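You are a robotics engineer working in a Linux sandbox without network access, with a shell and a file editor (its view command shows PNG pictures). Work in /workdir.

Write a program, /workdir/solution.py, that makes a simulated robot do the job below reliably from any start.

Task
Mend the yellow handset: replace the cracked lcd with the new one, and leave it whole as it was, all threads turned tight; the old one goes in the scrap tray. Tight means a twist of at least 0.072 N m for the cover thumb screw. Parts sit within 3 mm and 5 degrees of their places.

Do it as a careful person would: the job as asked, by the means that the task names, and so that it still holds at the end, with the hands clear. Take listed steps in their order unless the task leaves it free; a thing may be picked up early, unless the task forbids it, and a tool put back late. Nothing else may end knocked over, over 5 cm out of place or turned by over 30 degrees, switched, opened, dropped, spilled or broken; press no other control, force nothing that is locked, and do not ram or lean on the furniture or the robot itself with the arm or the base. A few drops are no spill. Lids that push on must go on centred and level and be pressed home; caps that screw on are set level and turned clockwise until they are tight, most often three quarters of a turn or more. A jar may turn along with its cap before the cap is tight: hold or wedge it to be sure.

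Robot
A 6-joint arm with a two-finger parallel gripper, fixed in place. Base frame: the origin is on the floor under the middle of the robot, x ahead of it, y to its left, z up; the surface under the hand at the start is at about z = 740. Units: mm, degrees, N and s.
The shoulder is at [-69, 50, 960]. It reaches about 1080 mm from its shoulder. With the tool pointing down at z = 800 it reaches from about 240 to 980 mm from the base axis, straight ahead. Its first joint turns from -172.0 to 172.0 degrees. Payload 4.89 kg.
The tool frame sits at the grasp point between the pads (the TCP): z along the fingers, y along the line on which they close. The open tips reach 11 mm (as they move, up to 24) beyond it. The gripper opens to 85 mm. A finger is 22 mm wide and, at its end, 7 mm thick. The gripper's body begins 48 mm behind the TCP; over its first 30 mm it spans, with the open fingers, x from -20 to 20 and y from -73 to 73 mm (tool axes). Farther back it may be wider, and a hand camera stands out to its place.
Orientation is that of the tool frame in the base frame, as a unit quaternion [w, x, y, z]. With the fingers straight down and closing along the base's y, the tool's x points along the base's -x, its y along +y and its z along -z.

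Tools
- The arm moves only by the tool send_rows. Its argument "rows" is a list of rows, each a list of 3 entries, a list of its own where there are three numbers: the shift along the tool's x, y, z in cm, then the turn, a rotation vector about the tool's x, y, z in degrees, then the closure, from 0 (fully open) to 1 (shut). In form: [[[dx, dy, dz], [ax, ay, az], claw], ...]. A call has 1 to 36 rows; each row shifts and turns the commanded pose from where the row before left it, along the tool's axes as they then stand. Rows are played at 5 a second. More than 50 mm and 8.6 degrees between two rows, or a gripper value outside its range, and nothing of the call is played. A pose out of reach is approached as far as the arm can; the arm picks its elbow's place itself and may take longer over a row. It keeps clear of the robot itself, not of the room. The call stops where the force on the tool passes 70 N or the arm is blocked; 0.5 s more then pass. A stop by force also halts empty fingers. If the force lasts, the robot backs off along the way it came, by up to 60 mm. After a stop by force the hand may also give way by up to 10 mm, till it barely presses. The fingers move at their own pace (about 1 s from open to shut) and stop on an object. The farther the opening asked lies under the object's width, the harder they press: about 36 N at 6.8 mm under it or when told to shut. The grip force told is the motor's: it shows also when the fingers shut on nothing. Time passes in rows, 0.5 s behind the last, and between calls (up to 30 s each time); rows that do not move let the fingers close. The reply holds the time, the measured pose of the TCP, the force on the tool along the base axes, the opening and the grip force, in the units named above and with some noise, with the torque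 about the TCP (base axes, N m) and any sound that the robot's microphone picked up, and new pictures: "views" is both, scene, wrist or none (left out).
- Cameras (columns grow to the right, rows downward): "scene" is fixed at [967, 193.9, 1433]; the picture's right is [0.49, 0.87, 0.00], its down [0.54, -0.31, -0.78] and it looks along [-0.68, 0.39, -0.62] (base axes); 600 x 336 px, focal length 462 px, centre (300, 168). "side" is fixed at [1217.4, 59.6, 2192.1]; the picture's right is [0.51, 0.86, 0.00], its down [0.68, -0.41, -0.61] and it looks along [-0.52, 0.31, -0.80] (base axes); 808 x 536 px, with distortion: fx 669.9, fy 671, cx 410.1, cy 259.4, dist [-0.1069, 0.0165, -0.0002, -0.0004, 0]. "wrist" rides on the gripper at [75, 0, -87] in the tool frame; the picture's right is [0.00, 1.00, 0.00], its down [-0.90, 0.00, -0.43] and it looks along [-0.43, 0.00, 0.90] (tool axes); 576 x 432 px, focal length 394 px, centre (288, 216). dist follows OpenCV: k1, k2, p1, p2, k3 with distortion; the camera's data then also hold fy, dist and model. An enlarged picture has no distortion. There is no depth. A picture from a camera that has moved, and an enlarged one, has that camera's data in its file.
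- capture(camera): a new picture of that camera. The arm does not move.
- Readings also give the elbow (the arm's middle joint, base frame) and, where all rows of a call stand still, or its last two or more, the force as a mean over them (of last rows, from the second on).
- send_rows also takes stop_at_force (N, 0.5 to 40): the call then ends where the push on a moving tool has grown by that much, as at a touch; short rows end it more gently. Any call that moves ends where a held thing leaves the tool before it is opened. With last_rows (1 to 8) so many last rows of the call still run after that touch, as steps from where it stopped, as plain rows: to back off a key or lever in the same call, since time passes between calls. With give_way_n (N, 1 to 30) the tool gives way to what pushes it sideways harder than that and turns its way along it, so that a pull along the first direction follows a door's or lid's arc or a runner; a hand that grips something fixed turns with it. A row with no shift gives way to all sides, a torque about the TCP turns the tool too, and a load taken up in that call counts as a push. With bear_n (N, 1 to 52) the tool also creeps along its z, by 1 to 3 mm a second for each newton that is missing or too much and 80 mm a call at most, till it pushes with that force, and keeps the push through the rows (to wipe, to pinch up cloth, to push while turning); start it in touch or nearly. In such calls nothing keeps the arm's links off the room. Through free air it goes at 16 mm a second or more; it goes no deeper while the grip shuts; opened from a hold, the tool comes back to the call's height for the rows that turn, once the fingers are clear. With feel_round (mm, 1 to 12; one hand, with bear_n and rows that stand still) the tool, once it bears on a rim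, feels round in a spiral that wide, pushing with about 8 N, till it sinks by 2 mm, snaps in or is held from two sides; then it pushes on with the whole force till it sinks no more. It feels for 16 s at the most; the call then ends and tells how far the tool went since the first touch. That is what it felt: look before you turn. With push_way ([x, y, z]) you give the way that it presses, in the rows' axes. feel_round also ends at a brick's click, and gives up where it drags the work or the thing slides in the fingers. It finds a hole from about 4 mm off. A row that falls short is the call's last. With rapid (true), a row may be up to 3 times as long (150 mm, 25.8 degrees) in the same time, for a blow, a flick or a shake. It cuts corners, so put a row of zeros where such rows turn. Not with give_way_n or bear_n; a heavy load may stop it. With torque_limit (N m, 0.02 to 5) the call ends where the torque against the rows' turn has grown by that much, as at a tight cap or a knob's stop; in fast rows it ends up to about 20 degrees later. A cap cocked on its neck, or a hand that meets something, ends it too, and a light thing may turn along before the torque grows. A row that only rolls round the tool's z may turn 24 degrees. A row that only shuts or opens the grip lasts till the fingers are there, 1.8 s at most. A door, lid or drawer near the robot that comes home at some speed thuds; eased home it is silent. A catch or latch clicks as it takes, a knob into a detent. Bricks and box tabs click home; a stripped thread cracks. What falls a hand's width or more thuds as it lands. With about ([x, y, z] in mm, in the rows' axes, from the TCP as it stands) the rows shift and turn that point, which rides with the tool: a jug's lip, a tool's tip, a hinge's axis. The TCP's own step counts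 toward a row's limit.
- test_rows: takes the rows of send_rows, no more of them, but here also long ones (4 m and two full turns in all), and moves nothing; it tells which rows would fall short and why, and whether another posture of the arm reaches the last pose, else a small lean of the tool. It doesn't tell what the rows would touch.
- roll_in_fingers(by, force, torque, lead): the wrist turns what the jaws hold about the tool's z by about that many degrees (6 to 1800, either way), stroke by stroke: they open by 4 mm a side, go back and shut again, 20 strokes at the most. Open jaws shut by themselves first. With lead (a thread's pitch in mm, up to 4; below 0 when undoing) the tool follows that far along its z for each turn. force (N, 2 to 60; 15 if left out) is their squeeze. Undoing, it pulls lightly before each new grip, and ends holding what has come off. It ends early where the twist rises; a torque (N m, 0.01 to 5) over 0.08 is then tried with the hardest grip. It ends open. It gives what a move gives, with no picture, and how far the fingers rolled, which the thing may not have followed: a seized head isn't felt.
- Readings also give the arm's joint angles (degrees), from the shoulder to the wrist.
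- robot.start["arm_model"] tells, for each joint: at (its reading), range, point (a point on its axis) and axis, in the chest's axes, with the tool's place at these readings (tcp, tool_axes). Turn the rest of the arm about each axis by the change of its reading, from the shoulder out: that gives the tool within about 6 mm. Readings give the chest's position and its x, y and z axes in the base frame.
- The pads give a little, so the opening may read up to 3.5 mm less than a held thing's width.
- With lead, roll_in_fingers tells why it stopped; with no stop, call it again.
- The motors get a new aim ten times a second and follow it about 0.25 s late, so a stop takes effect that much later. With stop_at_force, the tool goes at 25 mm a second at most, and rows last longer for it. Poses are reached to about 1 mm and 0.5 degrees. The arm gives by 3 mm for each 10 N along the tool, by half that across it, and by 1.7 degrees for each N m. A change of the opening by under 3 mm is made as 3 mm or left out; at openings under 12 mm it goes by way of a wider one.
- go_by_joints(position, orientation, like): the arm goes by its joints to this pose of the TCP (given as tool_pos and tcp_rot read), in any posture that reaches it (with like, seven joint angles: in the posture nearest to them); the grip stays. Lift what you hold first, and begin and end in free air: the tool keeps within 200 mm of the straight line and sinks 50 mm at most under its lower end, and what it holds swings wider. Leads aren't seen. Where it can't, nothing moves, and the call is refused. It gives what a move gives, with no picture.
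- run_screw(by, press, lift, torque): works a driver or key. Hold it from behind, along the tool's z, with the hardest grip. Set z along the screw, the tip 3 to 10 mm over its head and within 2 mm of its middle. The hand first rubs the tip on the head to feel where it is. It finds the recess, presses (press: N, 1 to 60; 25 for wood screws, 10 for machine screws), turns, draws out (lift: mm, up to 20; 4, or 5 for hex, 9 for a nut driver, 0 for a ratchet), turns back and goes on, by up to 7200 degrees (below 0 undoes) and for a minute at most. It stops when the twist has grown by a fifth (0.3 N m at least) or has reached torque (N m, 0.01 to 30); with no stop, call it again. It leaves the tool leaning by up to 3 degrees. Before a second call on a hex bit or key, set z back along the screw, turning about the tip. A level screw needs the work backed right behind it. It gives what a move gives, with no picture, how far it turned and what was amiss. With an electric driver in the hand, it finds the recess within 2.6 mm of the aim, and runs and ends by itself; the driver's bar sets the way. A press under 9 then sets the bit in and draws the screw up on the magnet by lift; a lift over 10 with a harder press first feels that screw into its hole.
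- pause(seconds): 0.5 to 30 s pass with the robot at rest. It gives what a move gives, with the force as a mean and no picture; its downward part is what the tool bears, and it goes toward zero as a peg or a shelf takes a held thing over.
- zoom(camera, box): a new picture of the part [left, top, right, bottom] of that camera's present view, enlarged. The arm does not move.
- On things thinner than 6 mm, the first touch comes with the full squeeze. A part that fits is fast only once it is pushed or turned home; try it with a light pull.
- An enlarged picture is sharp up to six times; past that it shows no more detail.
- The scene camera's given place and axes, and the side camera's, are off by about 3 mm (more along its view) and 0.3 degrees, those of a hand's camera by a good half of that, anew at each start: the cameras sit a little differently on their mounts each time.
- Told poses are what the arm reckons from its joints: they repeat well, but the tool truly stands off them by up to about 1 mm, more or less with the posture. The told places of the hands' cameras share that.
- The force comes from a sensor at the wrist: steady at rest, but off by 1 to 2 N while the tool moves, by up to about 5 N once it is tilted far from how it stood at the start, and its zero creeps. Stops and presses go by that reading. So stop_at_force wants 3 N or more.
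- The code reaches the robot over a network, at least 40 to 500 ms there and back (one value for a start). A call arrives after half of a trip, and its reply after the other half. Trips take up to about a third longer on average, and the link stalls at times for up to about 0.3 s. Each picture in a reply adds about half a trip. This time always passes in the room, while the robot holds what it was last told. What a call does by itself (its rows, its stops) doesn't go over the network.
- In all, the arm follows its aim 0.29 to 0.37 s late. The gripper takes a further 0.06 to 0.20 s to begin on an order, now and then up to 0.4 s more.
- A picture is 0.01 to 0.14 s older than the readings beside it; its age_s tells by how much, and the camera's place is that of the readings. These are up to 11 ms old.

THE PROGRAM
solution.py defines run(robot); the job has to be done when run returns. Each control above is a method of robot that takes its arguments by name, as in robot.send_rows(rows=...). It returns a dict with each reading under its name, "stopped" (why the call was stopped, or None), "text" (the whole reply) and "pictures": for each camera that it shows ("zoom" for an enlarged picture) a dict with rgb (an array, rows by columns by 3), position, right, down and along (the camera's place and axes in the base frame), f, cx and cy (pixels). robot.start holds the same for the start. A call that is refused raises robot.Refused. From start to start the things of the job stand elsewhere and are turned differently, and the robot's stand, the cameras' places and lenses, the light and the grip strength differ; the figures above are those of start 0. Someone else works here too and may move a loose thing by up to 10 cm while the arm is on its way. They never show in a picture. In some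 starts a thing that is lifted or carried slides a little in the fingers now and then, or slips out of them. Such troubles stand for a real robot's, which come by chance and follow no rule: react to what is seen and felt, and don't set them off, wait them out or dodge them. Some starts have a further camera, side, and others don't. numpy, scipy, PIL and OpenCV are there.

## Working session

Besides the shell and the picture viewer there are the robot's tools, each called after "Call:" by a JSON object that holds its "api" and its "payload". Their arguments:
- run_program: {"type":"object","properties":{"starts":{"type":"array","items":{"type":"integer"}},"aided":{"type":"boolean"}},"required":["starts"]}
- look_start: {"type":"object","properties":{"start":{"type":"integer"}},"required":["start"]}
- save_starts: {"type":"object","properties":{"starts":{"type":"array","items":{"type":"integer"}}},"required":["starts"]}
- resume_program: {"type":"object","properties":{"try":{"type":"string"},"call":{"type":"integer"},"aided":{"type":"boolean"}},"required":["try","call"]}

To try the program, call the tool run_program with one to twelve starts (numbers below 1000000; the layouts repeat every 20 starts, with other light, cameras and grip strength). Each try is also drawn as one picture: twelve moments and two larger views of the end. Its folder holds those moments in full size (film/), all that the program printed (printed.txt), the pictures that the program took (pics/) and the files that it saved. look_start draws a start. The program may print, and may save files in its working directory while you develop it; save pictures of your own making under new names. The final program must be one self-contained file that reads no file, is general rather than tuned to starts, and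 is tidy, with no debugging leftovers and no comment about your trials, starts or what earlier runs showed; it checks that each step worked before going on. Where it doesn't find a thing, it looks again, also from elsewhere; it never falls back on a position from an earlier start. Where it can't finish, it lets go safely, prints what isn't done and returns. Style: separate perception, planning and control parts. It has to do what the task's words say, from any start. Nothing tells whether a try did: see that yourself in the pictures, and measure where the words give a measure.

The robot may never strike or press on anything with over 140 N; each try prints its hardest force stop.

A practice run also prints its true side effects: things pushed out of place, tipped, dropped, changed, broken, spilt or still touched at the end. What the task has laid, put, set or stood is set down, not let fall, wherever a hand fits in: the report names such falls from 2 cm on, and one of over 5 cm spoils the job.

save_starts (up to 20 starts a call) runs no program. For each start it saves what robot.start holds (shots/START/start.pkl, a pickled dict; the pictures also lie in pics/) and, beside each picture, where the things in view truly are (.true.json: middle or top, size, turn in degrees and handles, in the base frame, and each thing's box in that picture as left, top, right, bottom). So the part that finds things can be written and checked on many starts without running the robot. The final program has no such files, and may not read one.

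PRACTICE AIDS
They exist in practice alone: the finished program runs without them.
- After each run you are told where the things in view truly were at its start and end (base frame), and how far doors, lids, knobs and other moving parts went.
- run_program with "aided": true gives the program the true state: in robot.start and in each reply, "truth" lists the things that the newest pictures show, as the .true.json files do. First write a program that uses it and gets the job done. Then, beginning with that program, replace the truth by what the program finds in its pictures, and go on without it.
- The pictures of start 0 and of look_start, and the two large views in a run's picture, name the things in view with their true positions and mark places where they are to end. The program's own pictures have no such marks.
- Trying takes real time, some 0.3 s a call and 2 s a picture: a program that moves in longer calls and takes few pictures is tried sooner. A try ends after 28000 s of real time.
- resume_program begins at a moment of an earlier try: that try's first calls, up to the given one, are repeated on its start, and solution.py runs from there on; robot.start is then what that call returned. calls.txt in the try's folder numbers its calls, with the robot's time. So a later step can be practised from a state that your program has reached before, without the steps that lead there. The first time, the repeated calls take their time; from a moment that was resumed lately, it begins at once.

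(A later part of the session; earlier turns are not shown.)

Call:
{"api": "run_program", "payload": {"starts": [131,132,133,134,135,136,137,138,139,140,141,142]}}

```text
start 131: the program ran to its end; ended at 1106 s after 513 calls; force stops 0; side effects: none; picture: runs/052_start131/film.png
truly, at the start (base frame, mm): new lcd middle [708.0, 477.0, 752.0], turned 166.0 degrees; handset chassis middle [490.0, 505.0, 768.0], turned 0.0 degrees; handset back cover middle [490.0, 505.0, 778.0], turned 0.0 degrees; handset front cover middle [490.0, 505.0, 770.0], turned 0.0 degrees; cover thumb screw middle [434.0, 505.0, 784.0], turned 0.0 degrees; cover thumb screw middle [543.0, 505.0, 784.0], turned 0.0 degrees; scrap top [690.0, 620.0, 744.0], turned 0.0 degrees; parts rest middle [290.0, 595.0, 746.0], turned 0.0 degrees; screw stand middle [490.0, 620.0, 746.0], turned 0.0 degrees; leaflet middle [510.0, 851.0, 873.0], turned 0.0 degrees
truly, at the end (base frame, mm): new lcd middle [512.0, 505.0, 764.0], turned 0.0 degrees; handset chassis middle [490.0, 505.0, 768.0], turned 0.0 degrees; handset back cover middle [490.0, 505.0, 778.0], turned 0.0 degrees; handset front cover middle [490.0, 505.0, 770.0], turned 0.0 degrees; cover thumb screw middle [434.0, 505.0, 784.0], turned 83.0 degrees; cover thumb screw middle [543.0, 505.0, 784.0], turned 71.0 degrees; cracked lcd middle [689.0, 620.0, 746.0], turned 0.0 degrees; scrap top [690.0, 620.0, 744.0], turned 0.0 degrees; screw stand middle [490.0, 620.0, 746.0], turned 0.0 degrees; parts rest middle [690.0, 434.0, 746.0], turned -21.0 degrees; scrap tray middle [690.0, 620.0, 752.0], turned 0.0 degrees; parts rest middle [290.0, 595.0, 746.0], turned 0.0 degrees; leaflet middle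 [510.0, 851.0, 873.0], turned 0.0 degrees
While fitting the new LCD: the fingers did not get hold of the new LCD.
While fitting the new LCD: a pose is out of reach.
While fitting the new LCD: the fingers did not get hold of the new LCD.
While fitting the new LCD: the fingers did not get hold of the new LCD.
While fitting the new LCD: the new LCD had to be slid into the open first.
While fitting the new LCD: the new LCD had to be laid flat first.
The handset is mended.

start 132: the program ran to its end; ended at 1114 s after 440 calls; force stops 0; side effects: none; picture: runs/052_start132/film.png
truly, at the start (base frame, mm): new lcd middle [460.0, 430.0, 742.0], turned -38.0 degrees; handset chassis middle [440.0, 555.0, 768.0], turned 0.0 degrees; handset back cover middle [440.0, 555.0, 778.0], turned 0.0 degrees; handset front cover middle [440.0, 555.0, 770.0], turned 0.0 degrees; cover thumb screw middle [384.0, 555.0, 784.0], turned 0.0 degrees; cover thumb screw middle [493.0, 555.0, 784.0], turned 0.0 degrees; scrap top [640.0, 670.0, 744.0], turned 0.0 degrees
truly, at the end (base frame, mm): new lcd middle [463.0, 554.0, 764.0], turned 0.0 degrees; handset chassis middle [440.0, 555.0, 768.0], turned 0.0 degrees; handset back cover middle [440.0, 555.0, 778.0], turned 0.0 degrees; handset front cover middle [440.0, 555.0, 770.0], turned 0.0 degrees; cover thumb screw middle [384.0, 555.0, 784.0], turned 19.0 degrees; cover thumb screw middle [493.0, 555.0, 784.0], turned 64.0 degrees; cracked lcd middle [640.0, 670.0, 746.0], turned -1.0 degrees; scrap top [640.0, 670.0, 744.0], turned 0.0 degrees; screw stand middle [440.0, 670.0, 746.0], turned 0.0 degrees; parts rest middle [630.0, 540.0, 746.0], turned 0.0 degrees; scrap tray middle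 [640.0, 670.0, 752.0], turned 0.0 degrees; parts rest middle [240.0, 645.0, 746.0], turned 0.0 degrees; leaflet middle [446.0, 913.0, 873.0], turned -1.0 degrees
The handset is mended.

start 133: the program ran to its end; ended at 1148 s after 466 calls; force stops 0; side effects: none; picture: runs/052_start133/film.png
truly, at the start (base frame, mm): new lcd middle [456.0, 446.0, 748.0], turned 59.0 degrees; handset chassis middle [440.0, 505.0, 768.0], turned 0.0 degrees; handset back cover middle [440.0, 505.0, 778.0], turned 0.0 degrees; handset front cover middle [440.0, 505.0, 770.0], turned 0.0 degrees; cover thumb screw middle [384.0, 505.0, 784.0], turned 0.0 degrees; cover thumb screw middle [493.0, 505.0, 784.0], turned 0.0 degrees; scrap top [640.0, 620.0, 744.0], turned 0.0 degrees; parts rest middle [240.0, 595.0, 746.0], turned 0.0 degrees
truly, at the end (base frame, mm): new lcd middle [462.0, 505.0, 764.0], turned 0.0 degrees; handset chassis middle [440.0, 505.0, 768.0], turned 0.0 degrees; handset back cover middle [439.0, 504.0, 778.0], turned 0.0 degrees; handset front cover middle [440.0, 505.0, 770.0], turned 0.0 degrees; cover thumb screw middle [384.0, 505.0, 784.0], turned 38.0 degrees; cover thumb screw middle [493.0, 505.0, 784.0], turned 55.0 degrees; cracked lcd middle [639.0, 620.0, 746.0], turned -1.0 degrees; scrap top [640.0, 620.0, 744.0], turned 0.0 degrees; screw stand middle [440.0, 620.0, 746.0], turned 0.0 degrees; parts rest middle [630.0, 490.0, 746.0], turned 0.0 degrees; scrap tray middle [640.0, 620.0, 752.0], turned 0.0 degrees; leaflet middle [518.0, 806.0, 873.0], turned 4.0 degrees; parts rest middle [240.0, 595.0, 746.0], turned 0.0 degrees
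While taking off the chassis: it slipped out of the fingers.
The handset is mended.

start 134: the program ran to its end; ended at 1036 s after 452 calls; force stops 0; side effects: none; picture: runs/052_start134/film.png
truly, at the start (base frame, mm): new lcd middle [557.0, 522.0, 742.0], turned 18.0 degrees; handset chassis middle [440.0, 605.0, 768.0], turned 0.0 degrees; handset back cover middle [440.0, 605.0, 778.0], turned 0.0 degrees; handset front cover middle [440.0, 605.0, 770.0], turned 0.0 degrees; cover thumb screw middle [384.0, 605.0, 784.0], turned 0.0 degrees; cover thumb screw middle [493.0, 605.0, 784.0], turned 0.0 degrees; scrap top [640.0, 720.0, 744.0], turned 0.0 degrees
truly, at the end (base frame, mm): new lcd middle [462.0, 605.0, 764.0], turned 0.0 degrees; handset chassis middle [440.0, 605.0, 768.0], turned 0.0 degrees; handset back cover middle [440.0, 605.0, 778.0], turned 0.0 degrees; handset front cover middle [440.0, 605.0, 770.0], turned 0.0 degrees; cover thumb screw middle [384.0, 605.0, 784.0], turned 39.0 degrees; cover thumb screw middle [493.0, 605.0, 784.0], turned 19.0 degrees; cracked lcd middle [640.0, 709.0, 746.0], turned -90.0 degrees; scrap top [640.0, 720.0, 744.0], turned 0.0 degrees; screw stand middle [440.0, 720.0, 746.0], turned 0.0 degrees; parts rest middle [630.0, 590.0, 746.0], turned 0.0 degrees; scrap tray middle [640.0, 720.0, 752.0], turned 0.0 degrees; parts rest middle [240.0, 695.0, 746.0], turned 0.0 degrees; leaflet middle [434.0, 956.0, 873.0], turned 0.0 degrees
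The handset is mended.

start 135: the program ran to its end; ended at 988 s after 428 calls; force stops 0; side effects: none; picture: runs/052_start135/film.png
truly, at the start (base frame, mm): new lcd middle [465.0, 679.0, 742.0], turned 80.0 degrees; handset chassis middle [555.0, 610.0, 768.0], turned -90.0 degrees; handset back cover middle [555.0, 610.0, 778.0], turned -90.0 degrees; handset front cover middle [555.0, 610.0, 770.0], turned -90.0 degrees; cover thumb screw middle [555.0, 666.0, 784.0], turned -90.0 degrees; cover thumb screw middle [555.0, 557.0, 784.0], turned -90.0 degrees; scrap top [670.0, 410.0, 744.0], turned -90.0 degrees; open phone body middle [532.0, 125.0, 755.0], turned -90.0 degrees; replacement screen middle [628.0, 125.0, 753.0], turned -90.0 degrees; parts rest middle [625.0, 125.0, 746.0], turned -90.0 degrees; parts rest middle [540.0, 420.0, 746.0], turned -90.0 degrees; slim battery middle [715.0, 125.0, 754.0], turned -90.0 degrees; scrap tray middle [670.0, 410.0, 752.0], turned -90.0 degrees; thumb nut middle [675.0, 0.0, 747.0], turned -90.0 degrees; end stop middle [739.0, -28.0, 753.0], turned 0.0 degrees
truly, at the end (base frame, mm): new lcd middle [555.0, 588.0, 764.0], turned -90.0 degrees; handset chassis middle [555.0, 610.0, 768.0], turned -90.0 degrees; handset back cover middle [554.0, 611.0, 778.0], turned -90.0 degrees; handset front cover middle [555.0, 610.0, 770.0], turned -90.0 degrees; cover thumb screw middle [555.0, 666.0, 784.0], turned -22.0 degrees; cover thumb screw middle [555.0, 557.0, 784.0], turned -31.0 degrees; cracked lcd middle [670.0, 411.0, 746.0], turned -90.0 degrees; scrap top [670.0, 410.0, 744.0], turned -90.0 degrees; screw stand middle [670.0, 610.0, 746.0], turned -90.0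 degrees; parts rest middle [540.0, 420.0, 746.0], turned -90.0 degrees; scrap tray middle [670.0, 410.0, 752.0], turned -90.0 degrees; parts rest middle [645.0, 810.0, 746.0], turned -90.0 degrees; leaflet middle [906.0, 608.0, 873.0], turned -89.0 degrees
The handset is mended.

start 136: the program ran to its end; ended at 977 s after 435 calls; force stops 0; side effects: none; picture: runs/052_start136/film.png
truly, at the start (base frame, mm): new lcd middle [644.0, 479.0, 749.0], turned 6.0 degrees; handset chassis middle [390.0, 555.0, 768.0], turned 0.0 degrees; handset back cover middle [390.0, 555.0, 778.0], turned 0.0 degrees; handset front cover middle [390.0, 555.0, 770.0], turned 0.0 degrees; cover thumb screw middle [334.0, 555.0, 784.0], turned 0.0 degrees; cover thumb screw middle [443.0, 555.0, 784.0], turned 0.0 degrees; scrap top [590.0, 670.0, 744.0], turned 0.0 degrees; parts rest middle [604.0, 523.0, 746.0], turned -1.0 degrees
truly, at the end (base frame, mm): new lcd middle [412.0, 555.0, 764.0], turned 0.0 degrees; handset chassis middle [390.0, 555.0, 768.0], turned 0.0 degrees; handset back cover middle [389.0, 555.0, 778.0], turned 0.0 degrees; handset front cover middle [390.0, 555.0, 770.0], turned 0.0 degrees; cover thumb screw middle [334.0, 555.0, 784.0], turned 48.0 degrees; cover thumb screw middle [443.0, 555.0, 784.0], turned 107.0 degrees; cracked lcd middle [590.0, 670.0, 746.0], turned 0.0 degrees; scrap top [590.0, 670.0, 744.0], turned 0.0 degrees; screw stand middle [390.0, 670.0, 746.0], turned 0.0 degrees; parts rest middle [604.0, 523.0, 746.0], turned -1.0 degrees; scrap tray middle [590.0, 670.0, 752.0], turned 0.0 degrees; leaflet middle [479.0, 869.0, 873.0], turned 4.0 degrees; parts rest middle [190.0, 645.0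, 746.0], turned 0.0 degrees
The handset is mended.

start 137: the program ran to its end; ended at 1195 s after 515 calls; force stops 0; side effects: none; picture: runs/052_start137/film.png
truly, at the start (base frame, mm): new lcd middle [427.0, 673.0, 752.0], turned 41.0 degrees; handset chassis middle [390.0, 555.0, 768.0], turned 0.0 degrees; handset back cover middle [390.0, 555.0, 778.0], turned 0.0 degrees; handset front cover middle [390.0, 555.0, 770.0], turned 0.0 degrees; cover thumb screw middle [334.0, 555.0, 784.0], turned 0.0 degrees; cover thumb screw middle [443.0, 555.0, 784.0], turned 0.0 degrees; scrap top [590.0, 670.0, 744.0], turned 0.0 degrees; parts rest middle [190.0, 645.0, 746.0], turned 0.0 degrees; screw stand middle [420.0, 695.0, 746.0], turned 37.0 degrees
truly, at the end (base frame, mm): new lcd middle [412.0, 555.0, 764.0], turned 0.0 degrees; handset chassis middle [390.0, 555.0, 768.0], turned 0.0 degrees; handset back cover middle [390.0, 555.0, 778.0], turned 1.0 degrees; handset front cover middle [390.0, 555.0, 770.0], turned 0.0 degrees; cover thumb screw middle [334.0, 555.0, 784.0], turned 101.0 degrees; cover thumb screw middle [443.0, 555.0, 784.0], turned 76.0 degrees; cracked lcd middle [590.0, 669.0, 746.0], turned 0.0 degrees; scrap top [590.0, 670.0, 744.0], turned 0.0 degrees; parts rest middle [580.0, 540.0, 746.0], turned 0.0 degrees; screw stand middle [420.0, 695.0, 746.0], turned 37.0 degrees; scrap tray middle [590.0, 670.0, 752.0], turned 0.0 degrees; leaflet middle [491.0, 862.0, 873.0], turned -1.0 degrees; parts rest middle [190.0, 645.0, 746.0], turned 0.0 degrees
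While looking over the bench: it slipped out of the fingers.
While taking off the chassis: it slipped out of the fingers.
While fitting the new LCD: the new LCD had to be laid flat first.
While fitting the main board: it slipped out of the fingers.
While fitting the back cover: the back cover is no longer where it was.
The handset is mended.

start 138: the program ran to its end; ended at 964 s after 435 calls; force stops 0; side effects: none; picture: runs/052_start138/film.png
truly, at the start (base frame, mm): new lcd middle [655.0, 468.0, 742.0], turned 147.0 degrees; handset chassis middle [390.0, 505.0, 768.0], turned 0.0 degrees; handset back cover middle [390.0, 505.0, 778.0], turned 0.0 degrees; handset front cover middle [390.0, 505.0, 770.0], turned 0.0 degrees; cover thumb screw middle [334.0, 505.0, 784.0], turned 0.0 degrees; cover thumb screw middle [443.0, 505.0, 784.0], turned 0.0 degrees; scrap top [590.0, 620.0, 744.0], turned 0.0 degrees; parts rest middle [580.0, 490.0, 746.0], turned 0.0 degrees
truly, at the end (base frame, mm): new lcd middle [412.0, 505.0, 764.0], turned 0.0 degrees; handset chassis middle [390.0, 505.0, 768.0], turned 0.0 degrees; handset back cover middle [389.0, 504.0, 778.0], turned 0.0 degrees; handset front cover middle [390.0, 505.0, 770.0], turned 0.0 degrees; cover thumb screw middle [334.0, 505.0, 784.0], turned 68.0 degrees; cover thumb screw middle [443.0, 505.0, 784.0], turned 106.0 degrees; cracked lcd middle [590.0, 620.0, 746.0], turned 0.0 degrees; scrap top [590.0, 620.0, 744.0], turned 0.0 degrees; screw stand middle [390.0, 620.0, 746.0], turned 0.0 degrees; parts rest middle [580.0, 490.0, 746.0], turned 0.0 degrees; scrap tray middle [590.0, 620.0, 752.0], turned 0.0 degrees; parts rest middle [190.0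, 595.0, 746.0], turned 0.0 degrees; leaflet middle [483.0, 831.0, 873.0], turned 5.0 degrees
The handset is mended.

start 139: the program ran to its end; ended at 995 s after 418 calls; force stops 0; side effects: none; picture: runs/052_start139/film.png
truly, at the start (base frame, mm): new lcd middle [719.0, 419.0, 742.0], turned 25.0 degrees; handset chassis middle [440.0, 505.0, 768.0], turned 0.0 degrees; handset back cover middle [440.0, 505.0, 778.0], turned 0.0 degrees; handset front cover middle [440.0, 505.0, 770.0], turned 0.0 degrees; cover thumb screw middle [384.0, 505.0, 784.0], turned 0.0 degrees; cover thumb screw middle [493.0, 505.0, 784.0], turned 0.0 degrees; scrap top [640.0, 620.0, 744.0], turned 0.0 degrees; parts rest middle [240.0, 595.0, 746.0], turned 0.0 degrees
truly, at the end (base frame, mm): new lcd middle [462.0, 505.0, 764.0], turned 0.0 degrees; handset chassis middle [440.0, 505.0, 768.0], turned 0.0 degrees; handset back cover middle [440.0, 505.0, 778.0], turned 0.0 degrees; handset front cover middle [440.0, 505.0, 770.0], turned 0.0 degrees; cover thumb screw middle [384.0, 505.0, 784.0], turned 69.0 degrees; cover thumb screw middle [493.0, 505.0, 784.0], turned 86.0 degrees; cracked lcd middle [640.0, 620.0, 746.0], turned 0.0 degrees; scrap top [640.0, 620.0, 744.0], turned 0.0 degrees; screw stand middle [440.0, 620.0, 746.0], turned 0.0 degrees; parts rest middle [630.0, 490.0, 746.0], turned 0.0 degrees; scrap tray middle [640.0, 620.0, 752.0], turned 0.0 degrees; parts rest middle [240.0, 595.0, 746.0], turned 0.0 degrees; leaflet middle [428.0, 861.0, 873.0], turned 1.0 degrees
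The handset is mended.

start 140: the program ran to its end; ended at 1048 s after 434 calls; force stops 0; side effects: none; picture: runs/052_start140/film.png
truly, at the start (base frame, mm): new lcd middle [498.0, 438.0, 754.0], turned 159.0 degrees; handset chassis middle [390.0, 555.0, 768.0], turned 0.0 degrees; handset back cover middle [390.0, 555.0, 778.0], turned 0.0 degrees; handset front cover middle [390.0, 555.0, 770.0], turned 0.0 degrees; cover thumb screw middle [334.0, 555.0, 784.0], turned 0.0 degrees; cover thumb screw middle [443.0, 555.0, 784.0], turned 0.0 degrees; scrap top [590.0, 670.0, 744.0], turned 0.0 degrees; parts rest middle [508.0, 469.0, 746.0], turned 11.0 degrees
truly, at the end (base frame, mm): new lcd middle [412.0, 555.0, 764.0], turned 0.0 degrees; handset chassis middle [390.0, 555.0, 768.0], turned 0.0 degrees; handset back cover middle [389.0, 555.0, 778.0], turned 0.0 degrees; handset front cover middle [390.0, 555.0, 770.0], turned 0.0 degrees; cover thumb screw middle [334.0, 555.0, 784.0], turned 31.0 degrees; cover thumb screw middle [443.0, 555.0, 784.0], turned 78.0 degrees; cracked lcd middle [560.0, 651.0, 756.0], turned 0.0 degrees; scrap top [590.0, 670.0, 744.0], turned 0.0 degrees; parts rest middle [508.0, 469.0, 746.0], turned 11.0 degrees; screw stand middle [390.0, 670.0, 746.0], turned 0.0 degrees; scrap tray middle [590.0, 670.0, 752.0], turned 0.0 degrees; parts rest middle [190.0, 645.0, 746.0], turned 0.0 degrees; leaflet middle [390.0, 914.0, 873.0], turned 0.0 degrees
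While scrapping the old LCD: it slipped out of the fingers.
The handset is mended.

start 141: the program ran to its end; ended at 938 s after 440 calls; force stops 0; side effects: none; picture: runs/052_start141/film.png
truly, at the start (base frame, mm): new lcd middle [761.0, 580.0, 742.0], turned 8.0 degrees; handset chassis middle [440.0, 555.0, 768.0], turned 0.0 degrees; handset back cover middle [440.0, 555.0, 778.0], turned 0.0 degrees; handset front cover middle [440.0, 555.0, 770.0], turned 0.0 degrees; cover thumb screw middle [384.0, 555.0, 784.0], turned 0.0 degrees; cover thumb screw middle [493.0, 555.0, 784.0], turned 0.0 degrees; scrap top [640.0, 670.0, 744.0], turned 0.0 degrees; parts rest middle [240.0, 645.0, 746.0], turned 0.0 degrees; screw stand middle [440.0, 670.0, 746.0], turned 0.0 degrees
truly, at the end (base frame, mm): new lcd middle [462.0, 555.0, 764.0], turned 0.0 degrees; handset chassis middle [440.0, 555.0, 768.0], turned 0.0 degrees; handset back cover middle [440.0, 554.0, 778.0], turned 0.0 degrees; handset front cover middle [440.0, 555.0, 770.0], turned 0.0 degrees; cover thumb screw middle [384.0, 555.0, 784.0], turned 44.0 degrees; cover thumb screw middle [493.0, 555.0, 784.0], turned 86.0 degrees; cracked lcd middle [640.0, 670.0, 746.0], turned 0.0 degrees; scrap top [640.0, 670.0, 744.0], turned 0.0 degrees; screw stand middle [440.0, 670.0, 746.0], turned 0.0 degrees; parts rest middle [630.0, 540.0, 746.0], turned 0.0 degrees; scrap tray middle [640.0, 670.0, 752.0], turned 0.0 degrees; parts rest middle [240.0, 645.0, 746.0], turned 0.0 degrees; leaflet middle [440.0, 914.0, 873.0], turned 0.0 degrees
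While fitting the main board: the main board is no longer where it was.
The handset is mended.

start 142: the program ran to its end; ended at 986 s after 462 calls; force stops 0; side effects: none; picture: runs/052_start142/film.png
truly, at the start (base frame, mm): new lcd middle [582.0, 467.0, 754.0], turned 37.0 degrees; handset chassis middle [440.0, 555.0, 768.0], turned 0.0 degrees; handset back cover middle [440.0, 555.0, 778.0], turned 0.0 degrees; handset front cover middle [440.0, 555.0, 770.0], turned 0.0 degrees; cover thumb screw middle [384.0, 555.0, 784.0], turned 0.0 degrees; cover thumb screw middle [493.0, 555.0, 784.0], turned 0.0 degrees; scrap top [640.0, 670.0, 744.0], turned 0.0 degrees; parts rest middle [561.0, 439.0, 746.0], turned 0.0 degrees; parts rest middle [240.0, 645.0, 746.0], turned 0.0 degrees; screw stand middle [440.0, 670.0, 746.0], turned 0.0 degrees
truly, at the end (base frame, mm): new lcd middle [462.0, 555.0, 764.0], turned 0.0 degrees; handset chassis middle [440.0, 555.0, 768.0], turned 0.0 degrees; handset back cover middle [440.0, 554.0, 778.0], turned 0.0 degrees; handset front cover middle [440.0, 555.0, 770.0], turned 0.0 degrees; cover thumb screw middle [384.0, 555.0, 784.0], turned 37.0 degrees; cover thumb screw middle [493.0, 555.0, 784.0], turned 56.0 degrees; cracked lcd middle [640.0, 670.0, 746.0], turned 0.0 degrees; scrap top [640.0, 670.0, 744.0], turned 0.0 degrees; screw stand middle [440.0, 670.0, 746.0], turned 0.0 degrees; parts rest middle [561.0, 439.0, 746.0], turned 0.0 degrees; scrap tray middle [640.0, 670.0, 752.0], turned 0.0 degrees; parts rest middle [240.0, 645.0, 746.0], turned 0.0 degrees; leaflet middle [569.0, 877.0, 873.0], turned -5.0 degrees
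The handset is mended.
```

```bash
cd /workdir; ls runs/052_start140 runs/052_start140/film | head -30; ls runs/052_start140/pics | wc -l; grep -n "left the tool" runs/052_start140/calls.txt | head -3; sed -n '190,215p' runs/052_start140/calls.txt | cut -c1-140; ls runs/052_start140/pics | grep png | sed -n '36,52p' | tr '\n' ' '
```

```text
runs/052_start140:
calls.txt
film
film.png
pics
printed.txt
solution.py

runs/052_start140/film:
00_0s.png
01_31s.png
02_70s.png
03_119s.png
04_176s.png
05_256s.png
06_360s.png
07_498s.png
08_652s.png
09_810s.png
10_946s.png
11_1048s.png
152
190 479.2 s send_rows
191 480.4 s send_rows
192 482.2 s send_rows
193 484.9 s send_rows
194 487.2 s send_rows
195 493.8 s send_rows
196 495.0 s send_rows
197 498.2 s send_rows
198 499.6 s send_rows
199 501.2 s send_rows
200 503.6 s send_rows
201 504.8 s send_rows
202 506.9 s send_rows
203 508.1 s send_rows
204 510.3 s send_rows
205 511.5 s send_rows
206 513.4 s send_rows
207 514.6 s send_rows
208 521.5 s send_rows
209 522.7 s send_rows
210 524.6 s send_rows
211 525.8 s send_rows
212 529.5 s send_rows
213 530.6 s send_rows
214 532.2 s send_rows
215 535.0 s send_rows
226_wrist.png 229_wrist.png 231_wrist.png 233_wrist.png 238_wrist.png 244_wrist.png 246_wrist.png 248_wrist.png 250_wrist.png 252_wrist.png 255_wrist.png 257_wrist.png 262_wrist.png 264_wrist.png 271_wrist.png 273_wrist.png 275_wrist.png 
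```

View /workdir/runs/052_start140/film.png

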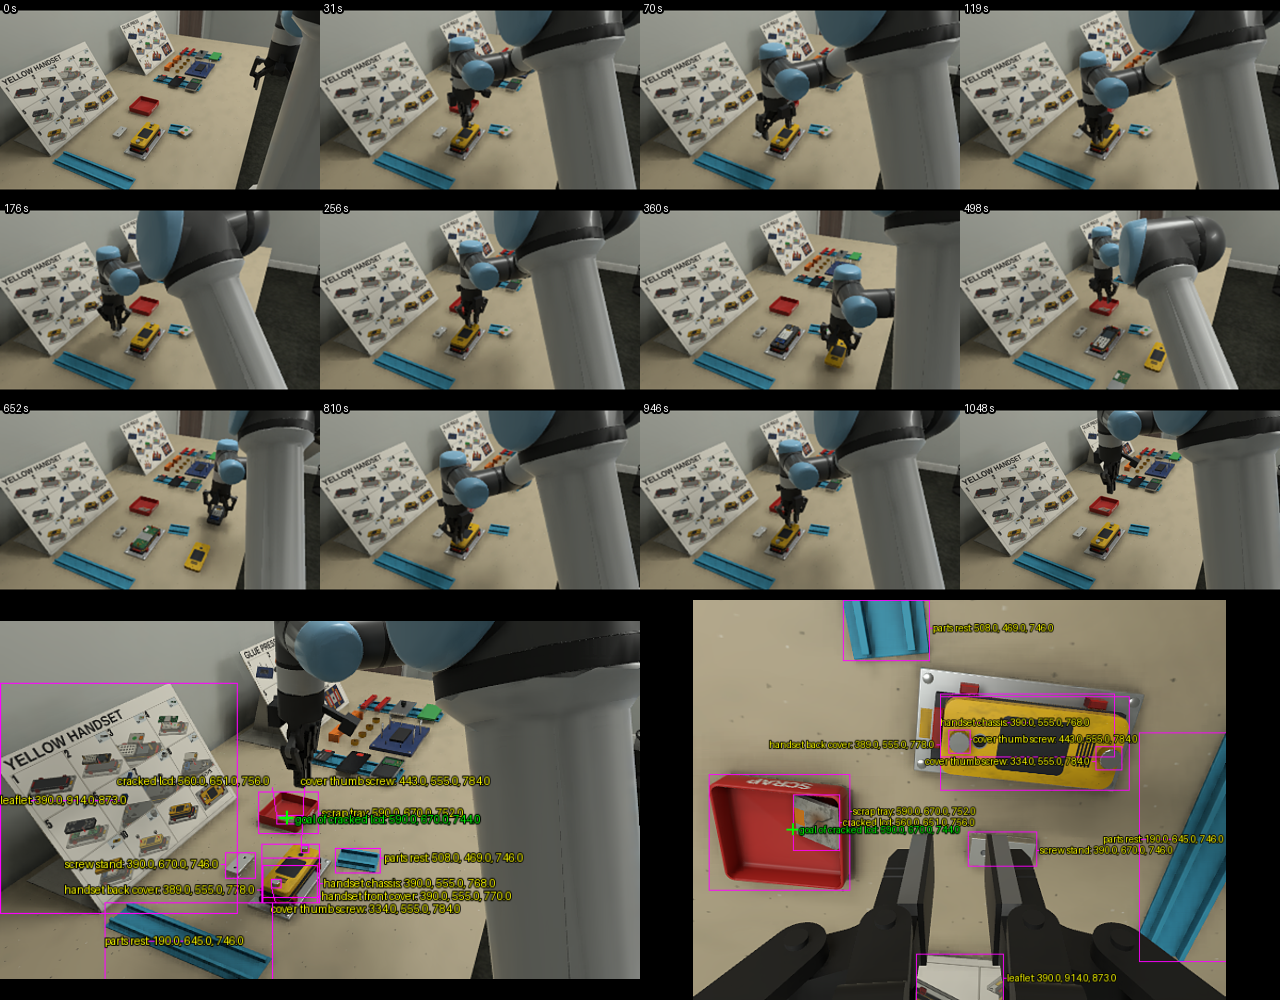

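```bash
cd /workdir && md5sum solution.py dev/solution_052.py && wc -l solution.py && ls dev dev/src && ls
```

```text
33ad1863249e711129ca7486ef607fbf  solution.py
33ad1863249e711129ca7486ef607fbf  dev/solution_052.py
2104 solution.py
dev:
a.png
ba.py
ba2.py
base.py
build.sh
col.py
collect.py
debug.py
e1.py
ed.py
hs.png
il.py
leaf.png
lg.sh
m_scene0.png
m_scene1.png
m_wrist0.png
m_wrist1.png
margins.py
mont.py
mresume.sh
ortho.py
pt.py
resume.sh
screwp.py
sl.sh
solution_052.py
src
src_017
src_021
src_024
src_025
src_026
src_032
src_037
src_039
src_050
src_051
t1.py
t10.py
t11.py
t12.py
t13.py
t2.py
t3.py
t4.py
t5.py
t6.py
t7.py
t8.py
t9.py
x_drop.py
x_flat.py

dev/src:
a_geometry.py
b_parts.py
c_perception.py
d_planning.py
e_control.py
f_job.py
__pycache__
dev
pics
runs
shots
solution.py
start0
```

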